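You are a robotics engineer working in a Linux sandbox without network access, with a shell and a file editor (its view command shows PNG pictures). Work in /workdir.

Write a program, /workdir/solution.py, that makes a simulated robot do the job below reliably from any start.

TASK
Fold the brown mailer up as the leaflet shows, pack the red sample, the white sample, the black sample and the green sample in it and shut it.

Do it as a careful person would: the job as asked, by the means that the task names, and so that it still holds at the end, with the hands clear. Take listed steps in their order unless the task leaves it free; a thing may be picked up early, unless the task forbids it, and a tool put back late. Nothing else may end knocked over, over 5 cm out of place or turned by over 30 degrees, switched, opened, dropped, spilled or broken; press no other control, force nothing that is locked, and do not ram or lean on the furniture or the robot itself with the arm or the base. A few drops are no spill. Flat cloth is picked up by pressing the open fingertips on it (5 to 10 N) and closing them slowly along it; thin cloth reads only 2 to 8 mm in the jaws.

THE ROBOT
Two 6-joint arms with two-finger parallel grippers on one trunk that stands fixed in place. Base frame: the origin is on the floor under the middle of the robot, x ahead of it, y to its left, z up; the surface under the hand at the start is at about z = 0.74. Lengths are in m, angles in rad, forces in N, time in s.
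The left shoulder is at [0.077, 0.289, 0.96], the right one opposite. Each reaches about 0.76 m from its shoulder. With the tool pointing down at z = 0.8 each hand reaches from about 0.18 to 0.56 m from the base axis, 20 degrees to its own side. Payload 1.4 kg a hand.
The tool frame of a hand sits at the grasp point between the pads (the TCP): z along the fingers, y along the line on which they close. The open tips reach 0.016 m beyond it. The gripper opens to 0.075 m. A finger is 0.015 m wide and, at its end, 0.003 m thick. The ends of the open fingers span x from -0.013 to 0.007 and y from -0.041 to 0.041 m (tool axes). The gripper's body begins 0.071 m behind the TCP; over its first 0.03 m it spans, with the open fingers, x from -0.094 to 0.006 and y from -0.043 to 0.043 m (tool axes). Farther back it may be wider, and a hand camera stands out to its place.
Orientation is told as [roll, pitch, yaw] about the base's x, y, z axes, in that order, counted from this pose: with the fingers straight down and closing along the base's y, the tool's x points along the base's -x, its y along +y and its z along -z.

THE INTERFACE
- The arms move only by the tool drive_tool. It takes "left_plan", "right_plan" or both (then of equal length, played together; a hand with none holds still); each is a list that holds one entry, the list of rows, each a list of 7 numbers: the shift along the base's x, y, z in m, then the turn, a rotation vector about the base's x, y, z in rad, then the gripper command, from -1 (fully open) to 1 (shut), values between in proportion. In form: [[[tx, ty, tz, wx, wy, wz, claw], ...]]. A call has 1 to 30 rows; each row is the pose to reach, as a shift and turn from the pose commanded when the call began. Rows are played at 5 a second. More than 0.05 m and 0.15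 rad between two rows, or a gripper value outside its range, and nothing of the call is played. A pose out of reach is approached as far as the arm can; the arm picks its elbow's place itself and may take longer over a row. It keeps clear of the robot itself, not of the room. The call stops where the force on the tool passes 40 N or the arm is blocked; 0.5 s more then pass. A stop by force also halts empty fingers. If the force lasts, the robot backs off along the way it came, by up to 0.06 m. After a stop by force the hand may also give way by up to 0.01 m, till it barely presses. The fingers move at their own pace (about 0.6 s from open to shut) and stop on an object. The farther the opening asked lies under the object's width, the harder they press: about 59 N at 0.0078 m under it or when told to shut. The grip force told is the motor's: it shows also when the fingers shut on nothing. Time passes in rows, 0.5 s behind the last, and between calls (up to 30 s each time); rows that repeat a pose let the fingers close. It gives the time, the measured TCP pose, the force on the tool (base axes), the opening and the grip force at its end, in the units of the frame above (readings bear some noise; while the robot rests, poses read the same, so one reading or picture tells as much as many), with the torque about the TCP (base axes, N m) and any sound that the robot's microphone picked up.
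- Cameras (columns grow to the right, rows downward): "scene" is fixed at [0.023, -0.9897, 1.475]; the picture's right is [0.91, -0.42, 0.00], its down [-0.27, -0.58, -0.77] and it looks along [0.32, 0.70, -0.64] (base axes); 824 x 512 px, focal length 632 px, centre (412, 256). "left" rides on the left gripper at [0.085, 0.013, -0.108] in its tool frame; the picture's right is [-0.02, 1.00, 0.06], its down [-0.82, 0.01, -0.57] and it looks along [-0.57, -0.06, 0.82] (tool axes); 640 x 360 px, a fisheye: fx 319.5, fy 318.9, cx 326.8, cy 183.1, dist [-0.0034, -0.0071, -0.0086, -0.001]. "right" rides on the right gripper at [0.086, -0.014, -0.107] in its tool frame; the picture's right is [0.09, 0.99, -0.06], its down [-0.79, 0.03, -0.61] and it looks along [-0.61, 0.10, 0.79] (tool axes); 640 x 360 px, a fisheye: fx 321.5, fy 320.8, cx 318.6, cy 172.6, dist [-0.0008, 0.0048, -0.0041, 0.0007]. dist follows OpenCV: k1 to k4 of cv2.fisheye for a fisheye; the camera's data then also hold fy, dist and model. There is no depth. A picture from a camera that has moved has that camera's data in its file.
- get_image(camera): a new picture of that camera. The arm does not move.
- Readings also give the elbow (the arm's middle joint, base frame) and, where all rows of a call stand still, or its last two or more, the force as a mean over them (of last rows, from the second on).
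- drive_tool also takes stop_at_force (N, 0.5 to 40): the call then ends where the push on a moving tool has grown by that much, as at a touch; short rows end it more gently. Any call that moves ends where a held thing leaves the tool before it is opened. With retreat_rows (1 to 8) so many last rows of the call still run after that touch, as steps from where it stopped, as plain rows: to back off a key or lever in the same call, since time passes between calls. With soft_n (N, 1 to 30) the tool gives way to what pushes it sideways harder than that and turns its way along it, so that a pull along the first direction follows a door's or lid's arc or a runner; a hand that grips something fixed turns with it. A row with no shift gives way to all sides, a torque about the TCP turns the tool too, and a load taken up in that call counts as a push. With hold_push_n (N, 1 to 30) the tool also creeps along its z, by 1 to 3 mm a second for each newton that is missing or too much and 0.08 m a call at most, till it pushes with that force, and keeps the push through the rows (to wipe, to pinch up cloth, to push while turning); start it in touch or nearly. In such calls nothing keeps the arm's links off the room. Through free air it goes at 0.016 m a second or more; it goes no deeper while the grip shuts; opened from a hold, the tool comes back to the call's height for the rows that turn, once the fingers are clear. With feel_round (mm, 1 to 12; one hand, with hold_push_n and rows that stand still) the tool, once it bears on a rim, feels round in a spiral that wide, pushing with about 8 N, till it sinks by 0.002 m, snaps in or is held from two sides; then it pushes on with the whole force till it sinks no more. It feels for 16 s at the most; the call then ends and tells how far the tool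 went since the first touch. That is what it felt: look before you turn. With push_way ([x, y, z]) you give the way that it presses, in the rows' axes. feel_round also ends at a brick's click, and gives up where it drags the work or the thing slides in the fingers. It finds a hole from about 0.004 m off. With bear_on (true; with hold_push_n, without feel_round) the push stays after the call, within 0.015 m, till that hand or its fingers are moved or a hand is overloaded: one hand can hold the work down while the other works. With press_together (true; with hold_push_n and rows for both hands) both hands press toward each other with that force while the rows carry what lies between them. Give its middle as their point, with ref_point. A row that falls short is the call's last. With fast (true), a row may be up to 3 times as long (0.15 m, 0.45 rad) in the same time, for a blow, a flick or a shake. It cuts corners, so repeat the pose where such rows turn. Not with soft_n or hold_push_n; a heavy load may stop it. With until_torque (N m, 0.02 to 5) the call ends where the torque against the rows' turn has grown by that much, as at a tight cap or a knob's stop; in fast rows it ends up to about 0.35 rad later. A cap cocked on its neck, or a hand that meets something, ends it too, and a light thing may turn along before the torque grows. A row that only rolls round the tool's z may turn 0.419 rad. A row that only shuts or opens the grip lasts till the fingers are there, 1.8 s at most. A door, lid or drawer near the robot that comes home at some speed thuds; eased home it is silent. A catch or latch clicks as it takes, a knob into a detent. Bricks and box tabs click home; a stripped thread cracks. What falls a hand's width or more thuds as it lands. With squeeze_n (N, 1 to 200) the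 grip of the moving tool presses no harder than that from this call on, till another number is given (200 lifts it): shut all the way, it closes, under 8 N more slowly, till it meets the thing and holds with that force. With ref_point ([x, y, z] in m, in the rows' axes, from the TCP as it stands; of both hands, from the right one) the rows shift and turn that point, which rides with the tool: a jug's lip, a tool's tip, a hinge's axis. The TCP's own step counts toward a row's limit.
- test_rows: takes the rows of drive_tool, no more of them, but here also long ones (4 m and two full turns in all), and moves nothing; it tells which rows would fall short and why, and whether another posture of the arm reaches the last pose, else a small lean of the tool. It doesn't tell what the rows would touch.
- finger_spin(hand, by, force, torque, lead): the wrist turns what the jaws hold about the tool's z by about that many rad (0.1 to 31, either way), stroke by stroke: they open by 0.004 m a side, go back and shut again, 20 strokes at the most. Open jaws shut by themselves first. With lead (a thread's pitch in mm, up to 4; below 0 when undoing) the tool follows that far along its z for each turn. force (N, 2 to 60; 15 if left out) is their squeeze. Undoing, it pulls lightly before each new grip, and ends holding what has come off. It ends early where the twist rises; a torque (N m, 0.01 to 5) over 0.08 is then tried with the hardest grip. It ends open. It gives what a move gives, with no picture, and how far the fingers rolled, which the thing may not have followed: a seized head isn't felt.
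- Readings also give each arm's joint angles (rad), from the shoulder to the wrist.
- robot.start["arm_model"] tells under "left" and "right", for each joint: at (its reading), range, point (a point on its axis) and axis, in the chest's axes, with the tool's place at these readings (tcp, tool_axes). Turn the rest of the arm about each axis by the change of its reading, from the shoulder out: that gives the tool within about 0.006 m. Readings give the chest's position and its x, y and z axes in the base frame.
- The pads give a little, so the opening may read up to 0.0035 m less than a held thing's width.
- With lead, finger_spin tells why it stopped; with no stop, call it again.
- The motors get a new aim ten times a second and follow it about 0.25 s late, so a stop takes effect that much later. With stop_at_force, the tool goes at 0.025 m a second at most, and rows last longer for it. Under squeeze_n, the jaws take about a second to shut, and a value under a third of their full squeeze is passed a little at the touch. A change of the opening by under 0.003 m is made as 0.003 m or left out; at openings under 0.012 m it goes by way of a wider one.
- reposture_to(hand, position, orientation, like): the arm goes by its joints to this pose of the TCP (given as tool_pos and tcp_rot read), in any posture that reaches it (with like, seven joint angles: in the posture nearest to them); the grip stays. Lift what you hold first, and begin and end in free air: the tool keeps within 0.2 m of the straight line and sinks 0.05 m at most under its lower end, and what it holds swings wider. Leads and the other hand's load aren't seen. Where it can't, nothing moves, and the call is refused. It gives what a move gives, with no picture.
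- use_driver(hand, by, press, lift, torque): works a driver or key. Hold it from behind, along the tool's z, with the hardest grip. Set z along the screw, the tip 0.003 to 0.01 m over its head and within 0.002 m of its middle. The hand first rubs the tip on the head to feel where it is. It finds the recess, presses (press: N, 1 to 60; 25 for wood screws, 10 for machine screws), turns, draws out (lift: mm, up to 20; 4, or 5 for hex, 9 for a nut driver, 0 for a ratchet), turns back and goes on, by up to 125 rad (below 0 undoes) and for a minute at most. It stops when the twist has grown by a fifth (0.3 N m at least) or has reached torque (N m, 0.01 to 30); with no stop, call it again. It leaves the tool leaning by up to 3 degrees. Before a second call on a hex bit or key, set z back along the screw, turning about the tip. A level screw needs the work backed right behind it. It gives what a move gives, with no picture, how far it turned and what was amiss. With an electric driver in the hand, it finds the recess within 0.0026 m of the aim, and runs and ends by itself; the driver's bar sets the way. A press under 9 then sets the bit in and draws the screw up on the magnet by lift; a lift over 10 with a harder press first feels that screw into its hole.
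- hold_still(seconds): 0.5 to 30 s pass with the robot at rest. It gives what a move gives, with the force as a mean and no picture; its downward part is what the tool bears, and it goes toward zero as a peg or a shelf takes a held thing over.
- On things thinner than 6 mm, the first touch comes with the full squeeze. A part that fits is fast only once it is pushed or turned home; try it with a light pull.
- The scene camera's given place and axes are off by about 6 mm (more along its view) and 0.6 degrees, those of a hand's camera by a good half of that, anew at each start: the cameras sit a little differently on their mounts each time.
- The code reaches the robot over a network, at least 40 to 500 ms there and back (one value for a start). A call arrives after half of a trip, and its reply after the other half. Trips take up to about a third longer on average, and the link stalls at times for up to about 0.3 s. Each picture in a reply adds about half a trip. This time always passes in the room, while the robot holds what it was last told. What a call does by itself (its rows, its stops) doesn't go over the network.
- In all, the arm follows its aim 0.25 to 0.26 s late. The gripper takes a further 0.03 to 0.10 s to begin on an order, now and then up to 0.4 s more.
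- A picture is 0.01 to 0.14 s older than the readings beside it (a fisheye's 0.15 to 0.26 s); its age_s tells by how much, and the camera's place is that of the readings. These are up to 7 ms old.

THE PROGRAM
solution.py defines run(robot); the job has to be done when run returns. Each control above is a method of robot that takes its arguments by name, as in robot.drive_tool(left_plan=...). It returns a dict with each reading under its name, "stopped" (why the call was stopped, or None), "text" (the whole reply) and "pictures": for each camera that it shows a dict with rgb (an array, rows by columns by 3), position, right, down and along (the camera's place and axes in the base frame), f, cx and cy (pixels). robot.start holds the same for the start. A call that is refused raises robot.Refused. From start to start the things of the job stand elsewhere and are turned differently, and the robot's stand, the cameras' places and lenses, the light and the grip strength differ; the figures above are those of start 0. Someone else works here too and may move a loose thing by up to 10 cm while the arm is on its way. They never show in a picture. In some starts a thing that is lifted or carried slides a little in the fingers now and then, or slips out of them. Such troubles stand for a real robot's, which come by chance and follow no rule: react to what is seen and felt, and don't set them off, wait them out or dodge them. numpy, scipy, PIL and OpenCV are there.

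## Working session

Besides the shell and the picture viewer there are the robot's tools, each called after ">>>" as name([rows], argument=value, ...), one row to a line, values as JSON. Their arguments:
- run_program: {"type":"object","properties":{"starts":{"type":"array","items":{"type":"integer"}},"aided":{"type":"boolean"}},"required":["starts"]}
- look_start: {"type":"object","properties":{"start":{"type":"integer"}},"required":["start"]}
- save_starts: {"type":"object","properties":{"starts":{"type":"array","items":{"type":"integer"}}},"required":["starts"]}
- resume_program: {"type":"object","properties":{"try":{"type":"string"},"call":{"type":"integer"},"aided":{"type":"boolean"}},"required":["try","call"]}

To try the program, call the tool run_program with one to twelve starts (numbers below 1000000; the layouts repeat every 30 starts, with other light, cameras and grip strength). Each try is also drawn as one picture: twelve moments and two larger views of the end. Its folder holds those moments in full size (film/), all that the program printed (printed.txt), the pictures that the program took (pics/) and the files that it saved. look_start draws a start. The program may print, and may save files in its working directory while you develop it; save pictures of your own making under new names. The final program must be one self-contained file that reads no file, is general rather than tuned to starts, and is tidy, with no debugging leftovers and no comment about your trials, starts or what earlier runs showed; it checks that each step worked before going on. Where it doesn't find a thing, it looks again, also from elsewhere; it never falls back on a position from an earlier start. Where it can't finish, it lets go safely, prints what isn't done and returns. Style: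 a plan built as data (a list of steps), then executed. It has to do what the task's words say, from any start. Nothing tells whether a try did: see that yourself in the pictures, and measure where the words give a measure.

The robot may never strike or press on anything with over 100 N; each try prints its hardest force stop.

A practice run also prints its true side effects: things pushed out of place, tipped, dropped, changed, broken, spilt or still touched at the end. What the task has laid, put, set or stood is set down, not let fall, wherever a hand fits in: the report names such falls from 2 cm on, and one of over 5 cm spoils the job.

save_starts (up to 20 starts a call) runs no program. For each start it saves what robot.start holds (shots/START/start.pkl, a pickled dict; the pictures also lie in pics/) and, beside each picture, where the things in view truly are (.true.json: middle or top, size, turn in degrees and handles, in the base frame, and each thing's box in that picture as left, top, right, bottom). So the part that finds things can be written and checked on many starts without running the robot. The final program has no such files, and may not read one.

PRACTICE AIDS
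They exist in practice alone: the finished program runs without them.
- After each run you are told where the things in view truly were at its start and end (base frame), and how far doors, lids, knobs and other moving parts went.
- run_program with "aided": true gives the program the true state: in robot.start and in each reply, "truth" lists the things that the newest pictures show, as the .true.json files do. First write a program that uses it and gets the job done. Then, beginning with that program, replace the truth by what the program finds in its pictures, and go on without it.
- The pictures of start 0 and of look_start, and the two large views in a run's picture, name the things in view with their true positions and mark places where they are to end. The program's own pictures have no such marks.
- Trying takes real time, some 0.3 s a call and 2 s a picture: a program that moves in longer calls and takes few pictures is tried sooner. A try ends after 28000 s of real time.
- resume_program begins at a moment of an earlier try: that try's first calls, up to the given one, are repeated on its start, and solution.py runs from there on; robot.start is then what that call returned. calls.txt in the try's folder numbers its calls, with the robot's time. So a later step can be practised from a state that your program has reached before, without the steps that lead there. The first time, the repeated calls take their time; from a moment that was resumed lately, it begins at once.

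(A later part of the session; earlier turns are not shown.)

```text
truly, at the start (base frame, m): brown mailer middle [0.505, 0.1, 0.741], turned 120.0 degrees; red sample middle [0.451, -0.322, 0.749], turned 121.0 degrees; brown mailer inside top [0.502, 0.098, 0.743], turned 120.0 degrees; white sample middle [0.582, 0.322, 0.749], turned 9.0 degrees; black sample middle [0.428, 0.502, 0.749], turned 165.0 degrees; green sample middle [0.423, -0.209, 0.749], turned 39.0 degrees; brown mailer left lid wing middle [0.396, -0.095, 0.741], turned to 0.0 degrees (shut 90.0, open 0.0); brown mailer tuck flap middle [0.262, -0.038, 0.741], turned to -0.0 degrees (shut 90.0, open 0.0); brown mailer lid middle [0.341, 0.006, 0.741], turned to 0.0 degrees (shut 90.0, open 0.0); brown mailer right back ear middle [0.36, 0.165, 0.741], turned to 0.0 degrees (shut 90.0, open 0.0); brown mailer right inner wall middle [0.405, 0.277, 0.741], turned to 0.0 degrees (shut 90.0, open 0.0); brown mailer right wall top middle [0.422, 0.248, 0.741], turned to 0.0 degrees (shut 90.0, open 0.0); brown mailer right outer wall middle [0.439, 0.217, 0.741], turned to 0.0 degrees (shut 90.0, open 0.0); brown mailer left back ear middle [0.487, -0.059, 0.741], turned to 0.0 degrees (shut 90.0, open 0.0); brown mailer right lid wing middle [0.283, 0.106, 0.741], turned to 0.0 degrees (shut 90.0, open 0.0); brown mailer back wall middle [0.422, 0.053, 0.741], turned to -0.0 degrees (shut 90.0, open 0.0)
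truly, at the end (base frame, m): brown mailer middle [0.387, 0.036, 0.741], turned -97.0 degrees; red sample middle [0.5, -0.352, 0.749], turned 120.0 degrees; brown mailer inside top [0.391, 0.036, 0.743], turned -97.0 degrees; white sample middle [0.5, 0.419, 0.749], turned 8.0 degrees; black sample middle [0.428, 0.502, 0.749], turned 165.0 degrees; green sample middle [0.368, -0.353, 0.749], turned 40.0 degrees; brown mailer right inner wall middle [0.372, -0.084, 0.799], turned to 64.8 degrees (shut 90.0, open 0.0); brown mailer right lid wing middle [0.443, -0.087, 0.868], turned to -1.3 degrees (shut 90.0, open 0.0); brown mailer left wall top middle [0.4, 0.136, 0.804], turned to 93.5 degrees (shut 90.0, open 0.0); brown mailer right wall top middle [0.368, -0.113, 0.786], turned to 56.6 degrees (shut 90.0, open 0.0); brown mailer right front ear middle [0.338, -0.06, 0.773], turned to 86.0 degrees (shut 90.0, open 0.0); brown mailer left front ear middle [0.363, 0.14, 0.773], turned to 89.5 degrees (shut 90.0, open 0.0); brown mailer left lid wing middle [0.472, 0.142, 0.868], turned to -1.4 degrees (shut 90.0, open 0.0); brown mailer left outer wall middle [0.4, 0.139, 0.773], turned to 89.6 degrees (shut 90.0, open 0.0); brown mailer left inner wall middle [0.399, 0.132, 0.773], turned to 85.8 degrees (shut 90.0, open 0.0); brown mailer right outer wall middle [0.371, -0.09, 0.762], turned to 40.3 degrees (shut 90.0, open 0.0)
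truly, parts that move: brown mailer left lid wing turns from 90 (shut) to 0 (open) degrees: 0 at the start, -1.4 to 0.1 on the way, -1.4 at the end; brown mailer tuck flap turns from 90 (shut) to 0 (open) degrees: -0 at the start, -0 to -0 on the way, 0 at the end; brown mailer lid turns from 90 (shut) to 0 (open) degrees: 0 at the start, -1.4 to 0.1 on the way, -0.6 at the end; brown mailer right back ear turns from 90 (shut) to 0 (open) degrees: 0 at the start, 0 to 91.4 on the way, 86.7 at the end; brown mailer right inner wall turns from 90 (shut) to 0 (open) degrees: 0 at the start, 0 to 111.2 on the way, 64.8 at the end; brown mailer right wall top turns from 90 (shut) to 0 (open) degrees: 0 at the start, -0.2 to 97.5 on the way, 56.6 at the end; brown mailer right outer wall turns from 90 (shut) to 0 (open) degrees: 0 at the start, 0 to 90.4 on the way, 40.3 at the end; brown mailer left back ear turns from 90 (shut) to 0 (open) degrees: 0 at the start, 0 to 93.3 on the way, 89.5 at the end
move samples out of the way: the red sample is not in the fingers
build the box: it does not look done
build the box: the back ear is not in the fingers
build the box: the back ear is not in the fingers
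build the box: the back ear is not in the fingers
Not done: build the box; set the box straight; pack the red sample; pack the whi

start 10: the program ran to its end; ended at 752 s after 343 calls; force stops 0; side effects: none; picture: runs/064_start10/film.png
truly, at the start (base frame, m): brown mailer middle [0.379, -0.068, 0.74], turned -82.0 degrees; red sample middle [0.585, -0.349, 0.747], turned -45.0 degrees; brown mailer inside top [0.383, -0.067, 0.741], turned -82.0 degrees; white sample middle [0.614, 0.158, 0.747], turned 21.0 degrees; black sample middle [0.425, -0.436, 0.747], turned -11.0 degrees; green sample middle [0.484, 0.313, 0.747], turned 55.0 degrees; brown mailer right front ear middle [0.304, -0.208, 0.74], turned to -0.0 degrees (shut 90.0, open 0.0); brown mailer right outer wall middle [0.398, -0.201, 0.74], turned to 0.0 degrees (shut 90.0, open 0.0); brown mailer right wall top middle [0.403, -0.236, 0.74], turned to 0.0 degrees (shut 90.0, open 0.0); brown mailer right inner wall middle [0.408, -0.27, 0.74], turned to 0.0 degrees (shut 90.0, open 0.0); brown mailer front wall middle [0.285, -0.081, 0.74], turned to 0.0 degrees (shut 90.0, open 0.0); brown mailer right back ear middle [0.491, -0.181, 0.74], turned to 0.0 degrees (shut 90.0, open 0.0); brown mailer back wall middle [0.474, -0.054, 0.74], turned to -0.0 degrees (shut 90.0, open 0.0); brown mailer left front ear middle [0.267, 0.046, 0.74], turned to -0.0 degrees (shut 90.0, open 0.0); brown mailer right lid wing middle [0.584, -0.155, 0.74], turned to 0.0 degrees (shut 90.0, open 0.0); brown mailer left outer wall middle [0.36, 0.066, 0.74], turned to 0.0 degrees (shut 90.0, open 0.0)
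truly, at the end (base frame, m): brown mailer middle [0.39, 0.005, 0.74], turned -88.0 degrees; red sample middle [0.43, -0.037, 0.75], turned 93.0 degrees; brown mailer inside top [0.394, 0.005, 0.741], turned -88.0 degrees; white sample middle [0.424, 0.044, 0.75], turned -88.0 degrees; black sample middle [0.368, -0.04, 0.75], turned -89.0 degrees; green sample middle [0.37, 0.045, 0.75], turned 92.0 degrees; brown mailer left wall top middle [0.387, 0.105, 0.803], turned to 92.8 degrees (shut 90.0, open 0.0); brown mailer right wall top middle [0.392, -0.096, 0.803], turned to 92.8 degrees (shut 90.0, open 0.0); brown mailer left lid wing middle [0.449, 0.122, 0.866], turned to 0.9 degrees (shut 90.0, open 0.0); brown mailer right lid wing middle [0.456, -0.109, 0.866], turned to 0.6 degrees (shut 90.0, open 0.0); brown mailer left outer wall middle [0.387, 0.108, 0.771], turned to 89.6 degrees (shut 90.0, open 0.0); brown mailer right outer wall middle [0.393, -0.099, 0.771], turned to 89.6 degrees (shut 90.0, open 0.0); brown mailer left inner wall middle [0.387, 0.101, 0.771], turned to 86.5 degrees (shut 90.0, open 0.0); brown mailer right inner wall middle [0.392, -0.092, 0.771], turned to 86.6 degrees (shut 90.0, open 0.0); brown mailer tuck flap middle [0.452, 0.006, 0.955], turned to -0.0 degrees (shut 90.0, open 0.0); brown mailer lid middle [0.453, 0.006, 0.865], turned to -0.1 degrees (shut 90.0, open 0.0)
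truly, parts that move: brown mailer right front ear turns from 90 (shut) to 0 (open) degrees: -0 at the start, -0 to 91 on the way, 89.6 at the end; brown mailer right outer wall turns from 90 (shut) to 0 (open) degrees: 0 at the start, 0 to 90.4 on the way, 89.6 at the end; brown mailer right wall top turns from 90 (shut) to 0 (open) degrees: 0 at the start, 0 to 98.9 on the way, 92.8 at the end; brown mailer right inner wall turns from 90 (shut) to 0 (open) degrees: 0 at the start, 0 to 110 on the way, 86.6 at the end; brown mailer front wall turns from 90 (shut) to 0 (open) degrees: 0 at the start, 0 to 91 on the way, 90 at the end; brown mailer right back ear turns from 90 (shut) to 0 (open) degrees: 0 at the start, 0 to 90.5 on the way, 89.6 at the end; brown mailer back wall turns from 90 (shut) to 0 (open) degrees: -0 at the start, -0 to 90.4 on the way, 90.4 at the end; brown mailer left front ear turns from 90 (shut) to 0 (open) degrees: -0 at the start, -0 to 90.7 on the way, 89.6 at the end
move samples out of the way: the white sample is not where it was seen
fold the wings and the flap: the right wing was not folded over
fold the wings and the flap: the right wing was not folded over
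fold the wings and the flap: the right wing was not folded over
fold the wings and the flap: the right wing was not folded over
Not done: fold the wings and the flap; shut the lid

start 11: the program ran to its end; ended at 802 s after 401 calls; force stops 0; side effects: none; picture: runs/064_start11/film.png
truly, at the start (base frame, m): brown mailer middle [0.458, -0.049, 0.746], turned -115.0 degrees; red sample middle [0.533, 0.304, 0.753], turned -83.0 degrees; brown mailer inside top [0.462, -0.051, 0.747], turned -115.0 degrees; white sample middle [0.358, -0.312, 0.753], turned -164.0 degrees; black sample middle [0.662, 0.163, 0.753], turned -17.0 degrees; green sample middle [0.546, -0.299, 0.753], turned 141.0 degrees; brown mailer right inner wall middle [0.371, -0.234, 0.746], turned to 0.0 degrees (shut 90.0, open 0.0); brown mailer right wall top middle [0.386, -0.203, 0.746], turned to 0.0 degrees (shut 90.0, open 0.0); brown mailer right outer wall middle [0.401, -0.171, 0.746], turned to 0.0 degrees (shut 90.0, open 0.0); brown mailer right front ear middle [0.318, -0.125, 0.746], turned to -0.0 degrees (shut 90.0, open 0.0); brown mailer front wall middle [0.372, -0.008, 0.746], turned to 0.0 degrees (shut 90.0, open 0.0); brown mailer left front ear middle [0.428, 0.107, 0.746], turned to -0.0 degrees (shut 90.0, open 0.0); brown mailer right back ear middle [0.489, -0.206, 0.746], turned to 0.0 degrees (shut 90.0, open 0.0); brown mailer left outer wall middle [0.516, 0.073, 0.746], turned to 0.0 degrees (shut 90.0, open 0.0); brown mailer left wall top middle [0.531, 0.104, 0.746], turned to 0.0 degrees (shut 90.0, open 0.0); brown mailer back wall middle [0.545, -0.09, 0.746], turned to -0.0 degrees (shut 90.0, open 0.0)
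truly, at the end (base frame, m): brown mailer middle [0.383, 0.015, 0.746], turned -90.0 degrees; red sample middle [0.419, 0.056, 0.756], turned 92.0 degrees; brown mailer inside top [0.387, 0.015, 0.747], turned -90.0 degrees; white sample middle [0.415, -0.026, 0.756], turned 90.0 degrees; black sample middle [0.362, 0.057, 0.756], turned -89.0 degrees; green sample middle [0.362, -0.029, 0.756], turned 90.0 degrees; brown mailer left wall top middle [0.383, 0.116, 0.809], turned to 92.8 degrees (shut 90.0, open 0.0); brown mailer right wall top middle [0.383, -0.085, 0.809], turned to 92.4 degrees (shut 90.0, open 0.0); brown mailer left lid wing middle [0.448, 0.131, 0.873], turned to 0.2 degrees (shut 90.0, open 0.0); brown mailer right lid wing middle [0.448, -0.1, 0.873], turned to 1.4 degrees (shut 90.0, open 0.0); brown mailer left outer wall middle [0.383, 0.119, 0.778], turned to 89.6 degrees (shut 90.0, open 0.0); brown mailer left inner wall middle [0.383, 0.112, 0.778], turned to 86.6 degrees (shut 90.0, open 0.0); brown mailer right outer wall middle [0.384, -0.088, 0.778], turned to 89.6 degrees (shut 90.0, open 0.0); brown mailer right inner wall middle [0.383, -0.081, 0.778], turned to 86.9 degrees (shut 90.0, open 0.0); brown mailer tuck flap middle [0.45, 0.016, 0.962], turned to -0.0 degrees (shut 90.0, open 0.0); brown mailer lid middle [0.448, 0.016, 0.871], turned to -0.7 degrees (shut 90.0, open 0.0)
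truly, parts that move: brown mailer right inner wall turns from 90 (shut) to 0 (open) degrees: 0 at the start, 0 to 111 on the way, 86.9 at the end; brown mailer right wall top turns from 90 (shut) to 0 (open) degrees: 0 at the start, 0 to 98.2 on the way, 92.4 at the end; brown mailer right outer wall turns from 90 (shut) to 0 (open) degrees: 0 at the start, 0 to 90.4 on the way, 89.6 at the end; brown mailer right front ear turns from 90 (shut) to 0 (open) degrees: -0 at the start, -0 to 90.7 on the way, 89.6 at the end; brown mailer front wall turns from 90 (shut) to 0 (open) degrees: 0 at the start, 0 to 89.5 on the way, 89.5 at the end; brown mailer left front ear turns from 90 (shut) to 0 (open) degrees: -0 at the start, -0 to 94.6 on the way, 89.6 at the end; brown mailer right back ear turns from 90 (shut) to 0 (open) degrees: 0 at the start, 0 to 90 on the way, 89.6 at the end; brown mailer left outer wall turns from 90 (shut) to 0 (open) degrees: 0 at the start, 0 to 90.4 on the way, 89.6 at the end
pack the red sample: the red sample is not where it was seen
pack the red sample: the red sample is not where it was seen
fold the wings and the flap: the right wing was not folded over
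fold the wings and the flap: the right wing was not folded over
fold the wings and the flap: the right wing was not folded over
fold the wings and the flap: the right wing was not folded over
Not done: fold the wings and the flap; shut the lid

start 12: the program ran to its end; ended at 865 s after 401 calls; force stops 0; side effects: none; picture: runs/064_start12/film.png
truly, at the start (base frame, m): brown mailer middle [0.407, 0.196, 0.741], turned -177.0 degrees; red sample middle [0.487, -0.194, 0.749], turned 51.0 degrees; brown mailer inside top [0.407, 0.192, 0.743], turned -177.0 degrees; white sample middle [0.37, 0.424, 0.749], turned -84.0 degrees; black sample middle [0.296, -0.168, 0.749], turned 29.0 degrees; green sample middle [0.489, 0.443, 0.749], turned 62.0 degrees; brown mailer right lid wing middle [0.3, 0.0, 0.741], turned to 0.0 degrees (shut 90.0, open 0.0); brown mailer right back ear middle [0.283, 0.096, 0.741], turned to 0.0 degrees (shut 90.0, open 0.0); brown mailer right front ear middle [0.274, 0.284, 0.741], turned to -0.0 degrees (shut 90.0, open 0.0); brown mailer lid middle [0.416, 0.006, 0.741], turned to 0.0 degrees (shut 90.0, open 0.0); brown mailer right outer wall middle [0.272, 0.19, 0.741], turned to -0.0 degrees (shut 90.0, open 0.0); brown mailer right wall top middle [0.237, 0.188, 0.741], turned to 0.0 degrees (shut 90.0, open 0.0); brown mailer back wall middle [0.411, 0.1, 0.741], turned to -0.0 degrees (shut 90.0, open 0.0); brown mailer right inner wall middle [0.203, 0.186, 0.741], turned to -0.0 degrees (shut 90.0, open 0.0); brown mailer tuck flap middle [0.42, -0.084, 0.741], turned to -0.0 degrees (shut 90.0, open 0.0); brown mailer front wall middle [0.403, 0.291, 0.741], turned to 0.0 degrees (shut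 90.0, open 0.0)
truly, at the end (base frame, m): brown mailer middle [0.39, 0.015, 0.741], turned -89.0 degrees; red sample middle [0.421, -0.026, 0.752], turned 90.0 degrees; brown mailer inside top [0.394, 0.015, 0.743], turned -89.0 degrees; white sample middle [0.421, 0.053, 0.752], turned 92.0 degrees; black sample middle [0.369, -0.031, 0.752], turned -90.0 degrees; green sample middle [0.367, 0.056, 0.752], turned 92.0 degrees; brown mailer left wall top middle [0.389, 0.115, 0.804], turned to 92.9 degrees (shut 90.0, open 0.0); brown mailer right wall top middle [0.392, -0.085, 0.804], turned to 92.8 degrees (shut 90.0, open 0.0); brown mailer right lid wing middle [0.455, -0.099, 0.868], turned to 0.7 degrees (shut 90.0, open 0.0); brown mailer left lid wing middle [0.451, 0.132, 0.868], turned to 1.0 degrees (shut 90.0, open 0.0); brown mailer right outer wall middle [0.392, -0.088, 0.773], turned to 89.6 degrees (shut 90.0, open 0.0); brown mailer left outer wall middle [0.389, 0.119, 0.773], turned to 89.6 degrees (shut 90.0, open 0.0); brown mailer left inner wall middle [0.389, 0.111, 0.773], turned to 86.4 degrees (shut 90.0, open 0.0); brown mailer right inner wall middle [0.392, -0.081, 0.773], turned to 86.6 degrees (shut 90.0, open 0.0); brown mailer tuck flap middle [0.453, 0.016, 0.957], turned to 0.0 degrees (shut 90.0, open 0.0); brown mailer lid middle [0.454, 0.016, 0.867], turned to 0.0 degrees (shut 90.0, open 0.0)
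truly, parts that move: brown mailer right lid wing turns from 90 (shut) to 0 (open) degrees: 0 at the start, -11.8 to 1.2 on the way, 0.7 at the end; brown mailer right back ear turns from 90 (shut) to 0 (open) degrees: 0 at the start, 0 to 90.2 on the way, 89.6 at the end; brown mailer right front ear turns from 90 (shut) to 0 (open) degrees: -0 at the start, -0 to 90.7 on the way, 89.6 at the end; brown mailer lid turns from 90 (shut) to 0 (open) degrees: 0 at the start, -2.8 to 0.3 on the way, 0 at the end; brown mailer right outer wall turns from 90 (shut) to 0 (open) degrees: -0 at the start, -0 to 90.4 on the way, 89.6 at the end; brown mailer right wall top turns from 90 (shut) to 0 (open) degrees: 0 at the start, -0.1 to 98.4 on the way, 92.8 at the end; brown mailer back wall turns from 90 (shut) to 0 (open) degrees: -0 at the start, -0 to 90.4 on the way, 90.3 at the end; brown mailer right inner wall turns from 90 (shut) to 0 (open) degrees: -0 at the start, -0 to 111.8 on the way, 86.6 at the end
pack the white sample: the white sample is not where it was seen
fold the wings and the flap: the right wing was not folded over
fold the wings and the flap: the right wing was not folded over
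fold the wings and the flap: the right wing was not folded over
fold the wings and the flap: the right wing was not folded over
Not done: fold the wings and the flap; shut the lid

start 15: the program ran to its end; ended at 322 s after 169 calls; force stops 0; side effects: none; picture: runs/064_start15/film.png
truly, at the start (base frame, m): brown mailer middle [0.282, -0.006, 0.75], turned -98.0 degrees; red sample middle [0.395, -0.234, 0.757], turned 172.0 degrees; brown mailer inside top [0.286, -0.006, 0.751], turned -98.0 degrees; white sample middle [0.403, -0.384, 0.757], turned -145.0 degrees; black sample middle [0.498, 0.257, 0.757], turned -149.0 degrees; green sample middle [0.252, 0.331, 0.757], turned 80.0 degrees; brown mailer right back ear middle [0.358, -0.146, 0.75], turned to 0.0 degrees (shut 90.0, open 0.0); brown mailer right outer wall middle [0.264, -0.139, 0.75], turned to 0.0 degrees (shut 90.0, open 0.0); brown mailer left outer wall middle [0.301, 0.128, 0.75], turned to 0.0 degrees (shut 90.0, open 0.0); brown mailer right wall top middle [0.26, -0.174, 0.75], turned to 0.0 degrees (shut 90.0, open 0.0); brown mailer left wall top middle [0.305, 0.163, 0.75], turned to 0.0 degrees (shut 90.0, open 0.0); brown mailer right inner wall middle [0.255, -0.208, 0.75], turned to 0.0 degrees (shut 90.0, open 0.0); brown mailer left back ear middle [0.393, 0.109, 0.75], turned to 0.0 degrees (shut 90.0, open 0.0); brown mailer left inner wall middle [0.31, 0.197, 0.75], turned to 0.0 degrees (shut 90.0, open 0.0); brown mailer left front ear middle [0.206, 0.134, 0.75], turned to -0.0 degrees (shut 90.0, open 0.0); brown mailer back wall middle [0.377, -0.019, 0.75], turned to -0.0 degrees (shut 90.0, open 0.0)
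truly, at the end (base frame, m): brown mailer middle [0.371, 0.012, 0.75], turned -94.0 degrees; red sample middle [0.298, -0.386, 0.757], turned -151.0 degrees; brown mailer inside top [0.375, 0.012, 0.751], turned -94.0 degrees; white sample middle [0.403, -0.384, 0.757], turned -145.0 degrees; black sample middle [0.498, 0.257, 0.757], turned -149.0 degrees; green sample middle [0.252, 0.331, 0.757], turned 80.0 degrees; brown mailer left front ear middle [0.285, 0.119, 0.778], turned to 89.4 degrees (shut 90.0, open 0.0); brown mailer right front ear middle [0.267, -0.109, 0.75], turned to 0.0 degrees (shut 90.0, open 0.0); brown mailer left outer wall middle [0.382, 0.146, 0.75], turned to 0.0 degrees (shut 90.0, open 0.0); brown mailer right outer wall middle [0.361, -0.123, 0.75], turned to 0.0 degrees (shut 90.0, open 0.0); brown mailer left inner wall middle [0.387, 0.213, 0.763], turned to 5.7 degrees (shut 90.0, open 0.0); brown mailer right wall top middle [0.358, -0.157, 0.75], turned to 0.1 degrees (shut 90.0, open 0.0); brown mailer left wall top middle [0.384, 0.181, 0.751], turned to 15.2 degrees (shut 90.0, open 0.0); brown mailer right inner wall middle [0.355, -0.192, 0.75], turned to -0.0 degrees (shut 90.0, open 0.0); brown mailer front wall middle [0.276, 0.019, 0.75], turned to 0.0 degrees (shut 90.0, open 0.0); brown mailer left back ear middle [0.473, 0.108, 0.778], turned to 83.0 degrees (shut 90.0, open 0.0)
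truly, parts that move: brown mailer right back ear turns from 90 (shut) to 0 (open) degrees: 0 at the start, 0 to 0 on the way, 0 at the end; brown mailer right outer wall turns from 90 (shut) to 0 (open) degrees: 0 at the start, 0 to 0.1 on the way, 0 at the end; brown mailer left outer wall turns from 90 (shut) to 0 (open) degrees: 0 at the start, 0 to 0 on the way, 0 at the end; brown mailer right wall top turns from 90 (shut) to 0 (open) degrees: 0 at the start, 0 to 0.1 on the way, 0.1 at the end; brown mailer left wall top turns from 90 (shut) to 0 (open) degrees: 0 at the start, 0 to 39.5 on the way, 15.2 at the end; brown mailer right inner wall turns from 90 (shut) to 0 (open) degrees: 0 at the start, 0 to 0 on the way, -0 at the end; brown mailer left back ear turns from 90 (shut) to 0 (open) degrees: 0 at the start, 0 to 90.5 on the way, 83 at the end; brown mailer left inner wall turns from 90 (shut) to 0 (open) degrees: 0 at the start, 0 to 22.1 on the way, 5.7 at the end
move samples out of the way: the red sample is not in the fingers
fold the right front ear: it does not look done
fold the right front ear: it does not look done
fold the right front ear: it does not look done
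fold the right front ear: it does not look done
Not done: fold the right front ear; fold the right back ear; curl the right side
```

```bash
cd /workdir && dev/o
```

```text
14:38
== 064_start0
   #138 stopped in row 11 (left hand): the force on the tool passed its limit at 40 N (t
#149 353s 10 build the box | [
   spy white True [ 214.8 -310.7   15.7] true [ 220. -310.   16.  748.]
   spy white True [ 382.9 -214.3   88.7] true [ 387. -214.  -90.  748.]
#207 462s 13 pack the white sa
!! fold the wings and the flap: the right wing was not folded over
!! fold the wings and the flap: the right wing was not folded over
!! fold the wings and the flap: the right wing was not folded over
!! fold the wings and the flap: the right wing was not folded over
#334 733s 16 fold the wings an
#334 733s 16 fold the wings and the f | [387   9   3 742] err[-1.5 -3.  -0.3  1.1] F90 B90
== 064_start1
   spy green True [321.9 364.7  35. ] true [ 326.  365. -145.  746.]
#65 130s 1 move samples out of
   gauge right front ear 8 true 0.1
!! fold the right front ear: it does not look done
   gauge right front ear 8 true 0.1
   gauge right front ear 16 true 6.8
!! fold the right front ear: it does not look done
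   gauge right front ear 16 true 6.8
#165 319s 7 fold the right fro
   #225 left hand out of reach, approached as far as the arm can: row 5 (row 5: the arm 
!! set the box straight: a pose was out of reach
#231 514s 11 set the box strai
   spy red True [ 387.1 -216.9   90.6] true [ 385. -213.  -90.  746.]
   spy red True [ 381.  -215.7   90.7] true [ 385. -213.  -90.  746.]
!! pack the red sample: the red sample is not in the fingers
   spy red True [ 387.2 -216.    90.8] true [ 391. -213.  -90.  746.]
#293 620s 12 pack the red samp
   spy black True [368.2 210.3  93.4] true [373. 209.  93. 746.]
#352 729s 14 pack the black sa
!! fold the wings and the flap: the right wing was not folded over
!! fold the wings and the flap: the right wing was not folded over
!! fold the wings and the flap: the right wing was not folded over
!! fold the wings and the flap: the right wing was not folded over
#449 936s 16 fold the wings an
#449 936s 16 fold the wings and the f | [387  11   3 741] err[ 1.1 -2.1  0.   1.5]
== 064_start2
   #169 stopped in row 6 (left hand): the force on the tool passed its limit at 44 N (th
!! build the box: stopped in row 6 (left hand): the force on the tool passed its limit at 44 
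   fit 0.21 [369.1  41.8 -11.7]
   fit 0.34 [362.2  27.6 -12.5]
   gauge front 86 true 51.1
   gauge back 38 true 79.5
   gauge left outer 54 true 39.5
   gauge right outer 58 true 42.9
!! build the box: the back ear is not in the fingers
   fit 0.64 [367.7  38.2 -12.4]
   gauge front 86 true 51.1
   gauge back 38 true 46.9
   gauge left outer 58 true 39.2
   gauge right outer 62 true 51.5
!! build the box: the back ear is not in the fingers
   fit 0.63 [367.7  39.  -12.3]
   gauge front 74 true 51.1
   gauge left outer 58 true 38.9
   gauge right outer 66 true 51.5
!! build the box: the back ear is not in the fingers
#211 465s 10 build the box | [
#211 465s 10 build the box | [368  39 -12 743] err[-19.3  -0.    0.7   1.4] F51 B49 lO39 lT43 lI13 rO52 rT37 rI61
== 064_start4
!! build the box: it does not look done
!! build the box: the back ear is not in the fingers
!! build the box: the back ear is not in the fingers
!! build the box: the back ear is not in the fingers
#217 497s 10 build the box | [
#217 497s 10 build the box | [378  68   6 733] err[-0.8 -5.2  0.2  0.7] F89 B88 lO90 lT93 lI86 rbe84 rO44 rT36 rI70
== 064_start6
   spy white False None true [396. 389. -41. 747.]
!! move samples out of the way: the white sample is not where it was put
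   spy white True [388.4 392.9 133.8] true [396. 389. -41. 747.]
#52 92s 1 move samples out of 
   spy red True [ 370.4 -211.7   87. ] true [ 342. -174.   87.  747.]
!! pack the red sample: the red sample is not in the fingers
   spy red False None true [ 347. -172.   84.  747.]
   #225 stopped in row 4 (right hand): the held thing left the tool; the commanded pose 
!! pack the red sample: the red sample is not in the fingers
   spy red True [ 376.8 -221.6   88.2] true [ 380. -219.   88.  747.]
!! pack the red sample: it does not look done
   spy red False None true [420. -50.  90. 750.]
   spy red False None true [420. -50.  90. 750.]
   spy red False None true [420. -50.  90. 750.]
!! pack the red sample: the red sample cannot be seen
#285 545s 12 pack the red samp
#285 545s 12 pack the red sample | [387 -11   0 741] err[ 0.7 -0.4  0.2  0.6] F90 B90
== 064_start9
   spy red True [ 452.7 -322.5  121. ] true [ 499. -351.  121.  749.]
!! move samples out of the way: the red sample is not in the fingers
   #43 right hand out of reach, approached as far as the arm can: row 28 (row 28: the a
#59 121s 1 move samples out of
   fit 0.28 [429.9 145.9 -96.1]
   fit 0.14 [399.6 143.3 -68.1]
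   fit 0.45 [377.2 130.8 -47.6]
   fit 0.05 [358.   95.2 -12.2]
   fit 0.08 [350.2  84.8   0.7]
#122 216s 2 slide the mailer b
!! build the box: it does not look done
!! build the box: the back ear is not in the fingers
!! build the box: the back ear is not in the fingers
   gauge right outer 50 true 40.3
!! build the box: the back ear is not in the fingers
#274 567s 10 build the box | [
#274 567s 10 build the box | [389  33  -2 744] err[ 2.2 -2.7  5.3  3.2] F87 B87 lO90 lT94 lI86 rfe86 rbe87 rO40 rT57 rI65
== 064_start10
   spy white False None true [658. 214.  21. 747.]
!! move samples out of the way: the white sample is not where it was seen
   spy white True [661.8 215.5  21.1] true [658. 214.  21. 747.]
#45 86s 1 move samples out of 
   spy red True [ 389.7 -229.3   91.3] true [ 393. -226.   91.  747.]
#188 432s 12 pack the red samp
!! fold the wings and the flap: the right wing was not folded over
!! fold the wings and the flap: the right wing was not folded over
!! fold the wings and the flap: the right wing was not folded over
!! fold the wings and the flap: the right wing was not folded over
#343 751s 16 fold the wings an
#343 751s 16 fold the wings and the f | [387   2   2 739] err[-2.9 -2.9 -0.1 -0.9] F90 B90
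== 064_start11
   spy green True [ 541.7 -298.5  140.3] true [ 546. -299.  141.  753.]
#21 21s 0 find the mailer and 
   gauge right front ear 96 true 89.9
#111 205s 7 fold the right fro
   gauge right back ear 96 true 89.5
#117 222s 8 fold the right bac
   spy red True [550.7 321.3  97.4] true [571. 346. -83. 753.]
!! pack the red sample: the red sample is not where it was seen
   spy red False None true [595. 373. -83. 753.]
!! pack the red sample: the red sample is not where it was seen
   spy red True [591.6 369.7  85.4] true [595. 373. -83. 753.]
   spy red True [599.  376.3  97.6] true [595. 373. -83. 753.]
   spy red True [383.7 215.4  91.1] true [387. 218.  91. 753.]
#246 508s 12 pack the red samp
   spy white True [ 374.7 -214.    88.1] true [ 380. -211.   88.  753.]
#275 559s 13 pack the white sa
   spy green True [ 374.  -212.3   89.4] true [ 378. -211.   89.  753.]
#333 655s 15 pack the green sa
!! fold the wings and the flap: the right wing was not folded over
!! fold the wings and the flap: the right wing was not folded over
!! fold the wings and the flap: the right wing was not folded over
!! fold the wings and the flap: the right wing was not folded over
#401 802s 16 fold the wings an
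#401 802s 16 fold the wings and the f | [383  11   0 746] err[-0.  -3.6 -0.   0.4] F90 B90
== 064_start12
   spy black True [ 292.3 -171.3   28.9] true [ 296. -168.   29.  749.]
   spy black True [ 268.  -269.7   30. ] true [ 272. -267.   30.  749.]
#43 87s 1 move samples out of 
   fit 0.09 [384.  161.9 -53.6]
   fit 0.09 [353.5  99.2  -0.5]
#85 157s 2 slide the mailer be
   spy white True [406.7 205.5 273.3] true [382. 212.  91. 749.]
!! pack the white sample: the white sample is not where it was seen
#275 594s 13 pack the white sa
   spy black True [ 267.6 -269.7   30. ] true [ 272. -267.   30.  749.]
#304 649s 14 pack the black sa
!! fold the wings and the flap: the right wing was not folded over
!! fold the wings and the flap: the right wing was not folded over
!! fold the wings and the flap: the right wing was not folded over
!! fold the wings and the flap: the right wing was not folded over
#401 864s 16 fold the wings an
#401 864s 16 fold the wings and the f | [389  12   1 741] err[-0.7 -2.7 -0.2  0.3] F90 B90
== 064_start15
!! move samples out of the way: the red sample is not in the fingers
   spy red True [ 295.7 -390.3   28.9] true [ 298. -386. -151.  757.]
#46 86s 1 move samples out of 
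   gauge left front ear 96 true 89.7
#88 155s 4 fold the left front
   gauge right front ear 8 true 0.0
!! fold the right front ear: it does not look done
   gauge right front ear 8 true 0.0
   gauge right front ear 8 true 0.0
!! fold the right front ear: it does not look done
   gauge right front ear 8 true 0.0
   gauge right front ear 8 true 0.0
!! fold the right front ear: it does not look done
   gauge right front ear 8 true 0.0
   gauge right front ear 8 true 0.0
!! fold the right front ear: it does not look done
#169 322s 7 fold the right fro
#169 322s 7 fold the right front ear | [371   7  -4 753] err[ 0.  -5.2 -0.4  2.9] lbe83
```

```bash
cd /workdir && cat dev/tr; grep -n "15 pack\|10 build\| 9 curl\| 6 curl" runs/064_start{0,1,2,4,9,15}/out.txt | cut -c1-120; dev/tr 064_start0 266 280
```

```text
#!/usr/bin/env python
"tr RUN a b [w]: tips in mailer frame (w: world), forces, gaps per call; truth changes"
exec(open('/workdir/dev/load.py').read())
L=getlog(sys.argv[1]); a,b=map(int,sys.argv[2:4]); AB={"front wall": "F", "back wall": "B", "lid": "LID", "tuck flap": "TK"}; seen={}
for h in SIDE:
    for k, v in (("lid wing", "W"), ("front ear", "fe"), ("back ear", "be"), ("outer wall", "O"), ("wall top", "T"), ("inner wall", "I")): AB[f"{h} {k}"] = h[0] + v
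I=lambda v:','.join('%d'%round(x) for x in v)
for e in L:
    o=''
    if 'left_tool_pos' in e and 'state' in e:
        y=eyes_at(e); M=shift(z=-y.table) if 'w' in sys.argv[4:] else inv(y.mailer()); q=jts(e); o='\n%d %s'%(e['n'],e.get('where','')[:9])
        for h in SIDE:
            v=np.r_[carry(M@y.tool(h,q[h]),TIP),e[h+'_opening']*1000,e[h+'_ft_force']]
            if abs(v-seen.get(h,0)).max()>2.5 and 'q' not in sys.argv[4:]: o+=' %s %s g%.0f'%(h[0].upper(),I(v[:3]),v[3])+(' F'+I(v[4:]) if abs(v[4:]).max()>3.5 else ''); seen[h]=v
        o+=' '+(e['stopped'] or '')[:70]+''.join(re.findall('heard.*',e['text']))+' |'
    for t in e.get('truth',[]):
        k=t['name'].replace('brown mailer ','')
        if k in AB and abs(t['now']-seen.get(k,0))>2.5: o+=' %s%d'%(AB[k],round(t['now'])); seen[k]=t['now']
        if k=='brown mailer' or 'sample' in k:
            v=np.r_[np.multiply(t['centre'],1000),wrap(t['yaw']+90*(k=='brown mailer')),t.get('tilt',0)]
            if abs(v-seen.get(k,0)).max()>1.5: o+=' %s(%s)'%('M' if k=='brown mailer' else k[:3],I(v)); seen[k]=v
    if a<=e['n']<=b: print(o,end='')
print()
runs/064_start0/out.txt:8:#78 150s 6 curl the left side | [386   0   1 742] err[-0.5  0.7 -0.2  1.1] lT16 lI7
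runs/064_start0/out.txt:11:#100 203s 9 curl the right side | [386  -1   1 742] err[-0.  -0.6 -0.2  1.1] rT16 rI6
runs/064_start0/out.txt:15:#149 353s 10 build the box | [389   0   1 742] err[ 0.8 -0.4  0.4  1.1] lO90 lT94 lI86 rO90 r
runs/064_start0/out.txt:22:#266 574s 15 pack the green sample | [382   0   1 742] err[1.  0.1 0.2 1.1]
runs/064_start1/out.txt:8:#118 226s 6 curl the left side | [391  67   3 741] err[-1.2  0.6  0.1  1.5] lT16 lI6
runs/064_start1/out.txt:18:#176 348s 9 curl the right side | [391  75   2 741] err[-0.7 -1.8  0.4  1.5] rT14 rI6
runs/064_start1/out.txt:21:#222 492s 10 build the box | [391  74   3 741] err[-0.7 -0.4  0.6  1.5] lO90 lT93 lI86 rO90 r
runs/064_start1/out.txt:33:#381 781s 15 pack the green sample | [384   1   1 741] err[ 0.1 -0.3  0.2  1.5]
runs/064_start2/out.txt:7:#107 201s 6 curl the left side | [369  62   1 743] err[-0.5 -0.5 -0.2  1.4] lT15 lI6
runs/064_start2/out.txt:10:#129 252s 9 curl the right side | [369  62   1 743] err[-0.1 -1.2 -0.2  1.4] rT15 rI6
runs/064_start2/out.txt:31:#211 465s 10 build the box | [368  39 -12 743] err[-19.3  -0.    0.7   1.4] F51 B49 lO39 lT43
runs/064_start4/out.txt:7:#100 190s 6 curl the left side | [373  68   3 733] err[ 1.2 -0.3 -0.1  0.7] lT16 lI7
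runs/064_start4/out.txt:10:#122 243s 9 curl the right side | [374  68   3 733] err[ 1.6 -1.3 -0.2  0.7] rT15 rI7
runs/064_start4/out.txt:16:#217 497s 10 build the box | [378  68   6 733] err[-0.8 -5.2  0.2  0.7] F89 B88 lO90 lT93 lI8
runs/064_start9/out.txt:16:#161 287s 6 curl the left side | [389  35   0 744] err[-1.9  1.4  0.1  3.2] lT15 lI6
runs/064_start9/out.txt:20:#183 337s 9 curl the right side | [390  34   0 744] err[-1.2 -0.8  0.1  3.2] rT16 rI6
runs/064_start9/out.txt:27:#274 567s 10 build the box | [389  33  -2 744] err[ 2.2 -2.7  5.3  3.2] F87 B87 lO90 lT94 lI8
runs/064_start15/out.txt:10:#99 182s 6 curl the left side | [370  -2  -4 753] err[-0.2  0.2  0.   2.9] lT15 lI6

267 visit L -6,120,195 g75 R -5,-119,195 g74  |
268 crease_li L 65,74,133 g60 R 121,-135,134 g75  | M(387,-3,741,5,0) red(418,41,751,-85,0) whi(423,-40,751,-85,0) bla(363,38,751,94,0) gre(371,-47,751,-85,0) rW-3
269 crease_li L 66,75,132 g2  | M(387,-1,741,4,0) whi(421,-39,752,-86,0) bla(363,40,752,93,0) gre(369,-45,752,-87,0) rW-12
270 crease_li L 67,77,130 g2 F1,0,4  |
271 fold_wing  |
272 fold_wing R 63,-115,130 g74  | red(419,43,752,-87,0) whi(419,-38,752,-87,0) bla(362,42,752,92,0) gre(367,-44,752,-88,0) rW-1
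273 fold_wing R 61,-66,134 g23 F-4,-6,4  | M(384,2,741,2,0) bla(361,44,752,91,0) gre(366,-42,752,-88,0)
274 fold_wing L 66,79,130 g2 F0,2,8 R 66,-63,135 g2 F-4,-5,2  | M(384,5,741,2,0) red(418,46,752,-88,0) whi(418,-34,752,-88,0) bla(362,47,752,91,0) gre(366,-39,752,-88,0)
275 fold_wing R 52,-123,128 g75  |
276 let_go L 65,79,130 g32  |
277 let_go L 65,178,179 g32  |
278 let_go R 53,-211,195 g75  |
279 visit L -71,125,169 g73  |
280 visit R -70,-125,169 g75  |
```

```bash
cd /workdir && dev/tr 064_start4 146 158; dev/tr 059_start4 205 219; dev/tr 064_start9 208 228;  dev/tr 064_start2 154 164; dev/tr 064_start0 124 140
```

```text
146 stand_wal L -45,74,73 g37  |
147 stand_wal L 0,75,56 g36 F-1,0,20  |
148 stand_wal R -8,-202,98 g0  | F83
149 roll_side R -7,-88,68 g72  | rT64 rI26 rO90 rbe90
150 roll_side R -10,-89,4 g33  | rI91
151 roll_side R -8,-101,4 g8  | rI114
152 roll_side R -13,-103,-1 g9 F-3,2,26  |
153 roll_side R -11,-99,3 g8  |
154 roll_side R -14,-103,-1 g9 F-4,1,25  |
155 roll_side R -12,-99,3 g9  |
156 roll_side R -15,-104,-1 g9 F-4,1,26  | M(371,67,732,2,0)
157 roll_side R -8,-98,83 g30  | rI70 lbe93 lfe94 rT36 rO52
158 press_sid R -10,-66,68 g56 F0,2,12  | rI80 rfe100 rO61

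205 stand_wal L -1,75,55 g37 F-4,0,21  | lbe91 lfe93
207 stand_wal R -8,-201,101 g0  | F88
209 roll_side L -1,73,55 g36 F-1,0,19 R -8,-94,67 g72 F0,0,4  | rT69 rI22 rO90 rfe90 rbe90
211 roll_side R -6,-89,10 g33  | rI57 rT99
213 roll_side R -5,-100,11 g8  | M(385,67,732,4,0) rI110 rT70 lbe94 lfe96
215 roll_side R -13,-103,-2 g9 F0,1,22 heard: click, click | rI98 rT82
217 roll_side R -13,-74,61 g59 F0,2,18  | rT92 rI88
218 roll_side R -15,-75,58 g59 F-2,1,24  | rT95 rI85

208 stand_wal L 0,76,54 g37 F0,0,17 R 31,-107,26 g2 F1,1,7  |
209 stand_wal R -7,-199,99 g0  | F85
210 roll_side R -8,-89,68 g72  | rT69 rI21 rO90 rbe90
211 roll_side R -9,-88,3 g33  | rI66 rfe91 rT92
212 roll_side R -8,-99,4 g9  | rI111 rT69
213 roll_side R -16,-102,-5 g9 F-4,2,25  |
214 roll_side R -9,-97,3 g9  | lbe93
215 roll_side R -15,-101,-4 g9 F-4,2,24  |
216 roll_side R -11,-97,4 g9  |
217 roll_side R -17,-102,-5 g9 F-4,3,25  |
218 roll_side R -7,-92,84 g30  |
219 press_sid R -10,-69,61 g56 F1,-1,12  | rT87 rI64
220 press_sid R -14,-71,56 g56 F4,4,21  | rT92 rI57
221 build_box L -21,181,120 g0 R -14,-71,56 g56 F2,1,24  |
222 roll_side L -9,93,66 g72  | lT72 lI21 lO90 lbe90
223 roll_side L -11,91,8 g35  | lI64 lT92
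224 roll_side L -9,102,8 g8  | lI110 lT71
225 roll_side L -15,105,-4 g9 F-3,-2,25 heard: click, click | lI99 lT81
226 roll_side L -8,96,84 g30  | rT96
227 press_sid L -10,74,63 g58 F2,0,11  |
228 press_sid L -14,75,58 g58 F-1,-1,23 R -14,-72,55 g56 F2,2,21  | lT95 lI85

154 stand_wal L 3,76,56 g37 F-2,-2,18  |
155 stand_wal L 3,76,55 g37 F-1,1,19 R -7,-201,100 g0  | F83
156 roll_side R -7,-90,68 g73  | rT67 rI23 rO90 rfe90 rbe90
157 roll_side R -11,-89,4 g33  | rI88
158 roll_side R -10,-100,5 g8  | rI112
159 roll_side R -13,-103,0 g9 F-4,1,25  |
160 roll_side R -12,-98,4 g9  |
161 roll_side R -14,-104,-1 g9 F-3,2,26  |
162 roll_side R -13,-99,4 g9  |
163 roll_side R -14,-103,-1 g9 F-3,2,26  | rI115 rT64
164 roll_side L 3,75,56 g37 F-1,-2,17 R -9,-99,83 g30  | rI70 lfe94 rT37 rO55

124 stand_wal L -46,73,72 g37  |
125 stand_wal L -2,76,54 g37 F-2,-1,17 R 33,-108,32 g2 F0,0,8  |
126 stand_wal R -7,-200,100 g0  | F87
127 roll_side R -8,-91,68 g72  | rT69 rI21 rO90 rbe90
128 roll_side R -7,-89,10 g34  | rI57 rT99
129 roll_side R -5,-100,10 g8  | M(387,1,741,2,0) rI112 rT68 lbe92
130 roll_side R -10,-102,-1 g9 F-2,1,23 heard: click, click | rI99 rT82
131 roll_side R -7,-100,83 g30  |
132 press_sid L -2,75,54 g36 F1,0,18 R -10,-74,64 g59 F-1,0,12  |
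133 press_sid R -14,-75,58 g59 F0,0,25  | rT95 rI86
134 build_box L -20,181,119 g0  |
135 roll_side L -6,91,69 g72  | lT67 lI23 lO90
136 roll_side L -6,90,10 g33  | lI57 lT99
137 roll_side L -6,101,11 g8  | lI109 lT71
138 roll_side L -3,100,4 g9 R -8,-67,71 g59 stopped in row 11 (left hand): the force on the tool passed its limit heard: click, click | M(390,-1,742,2,1) lI98 lT82
139 start_afr R -7,-69,70 g59  |
140 start_afr R -7,-68,70 g59  |
```

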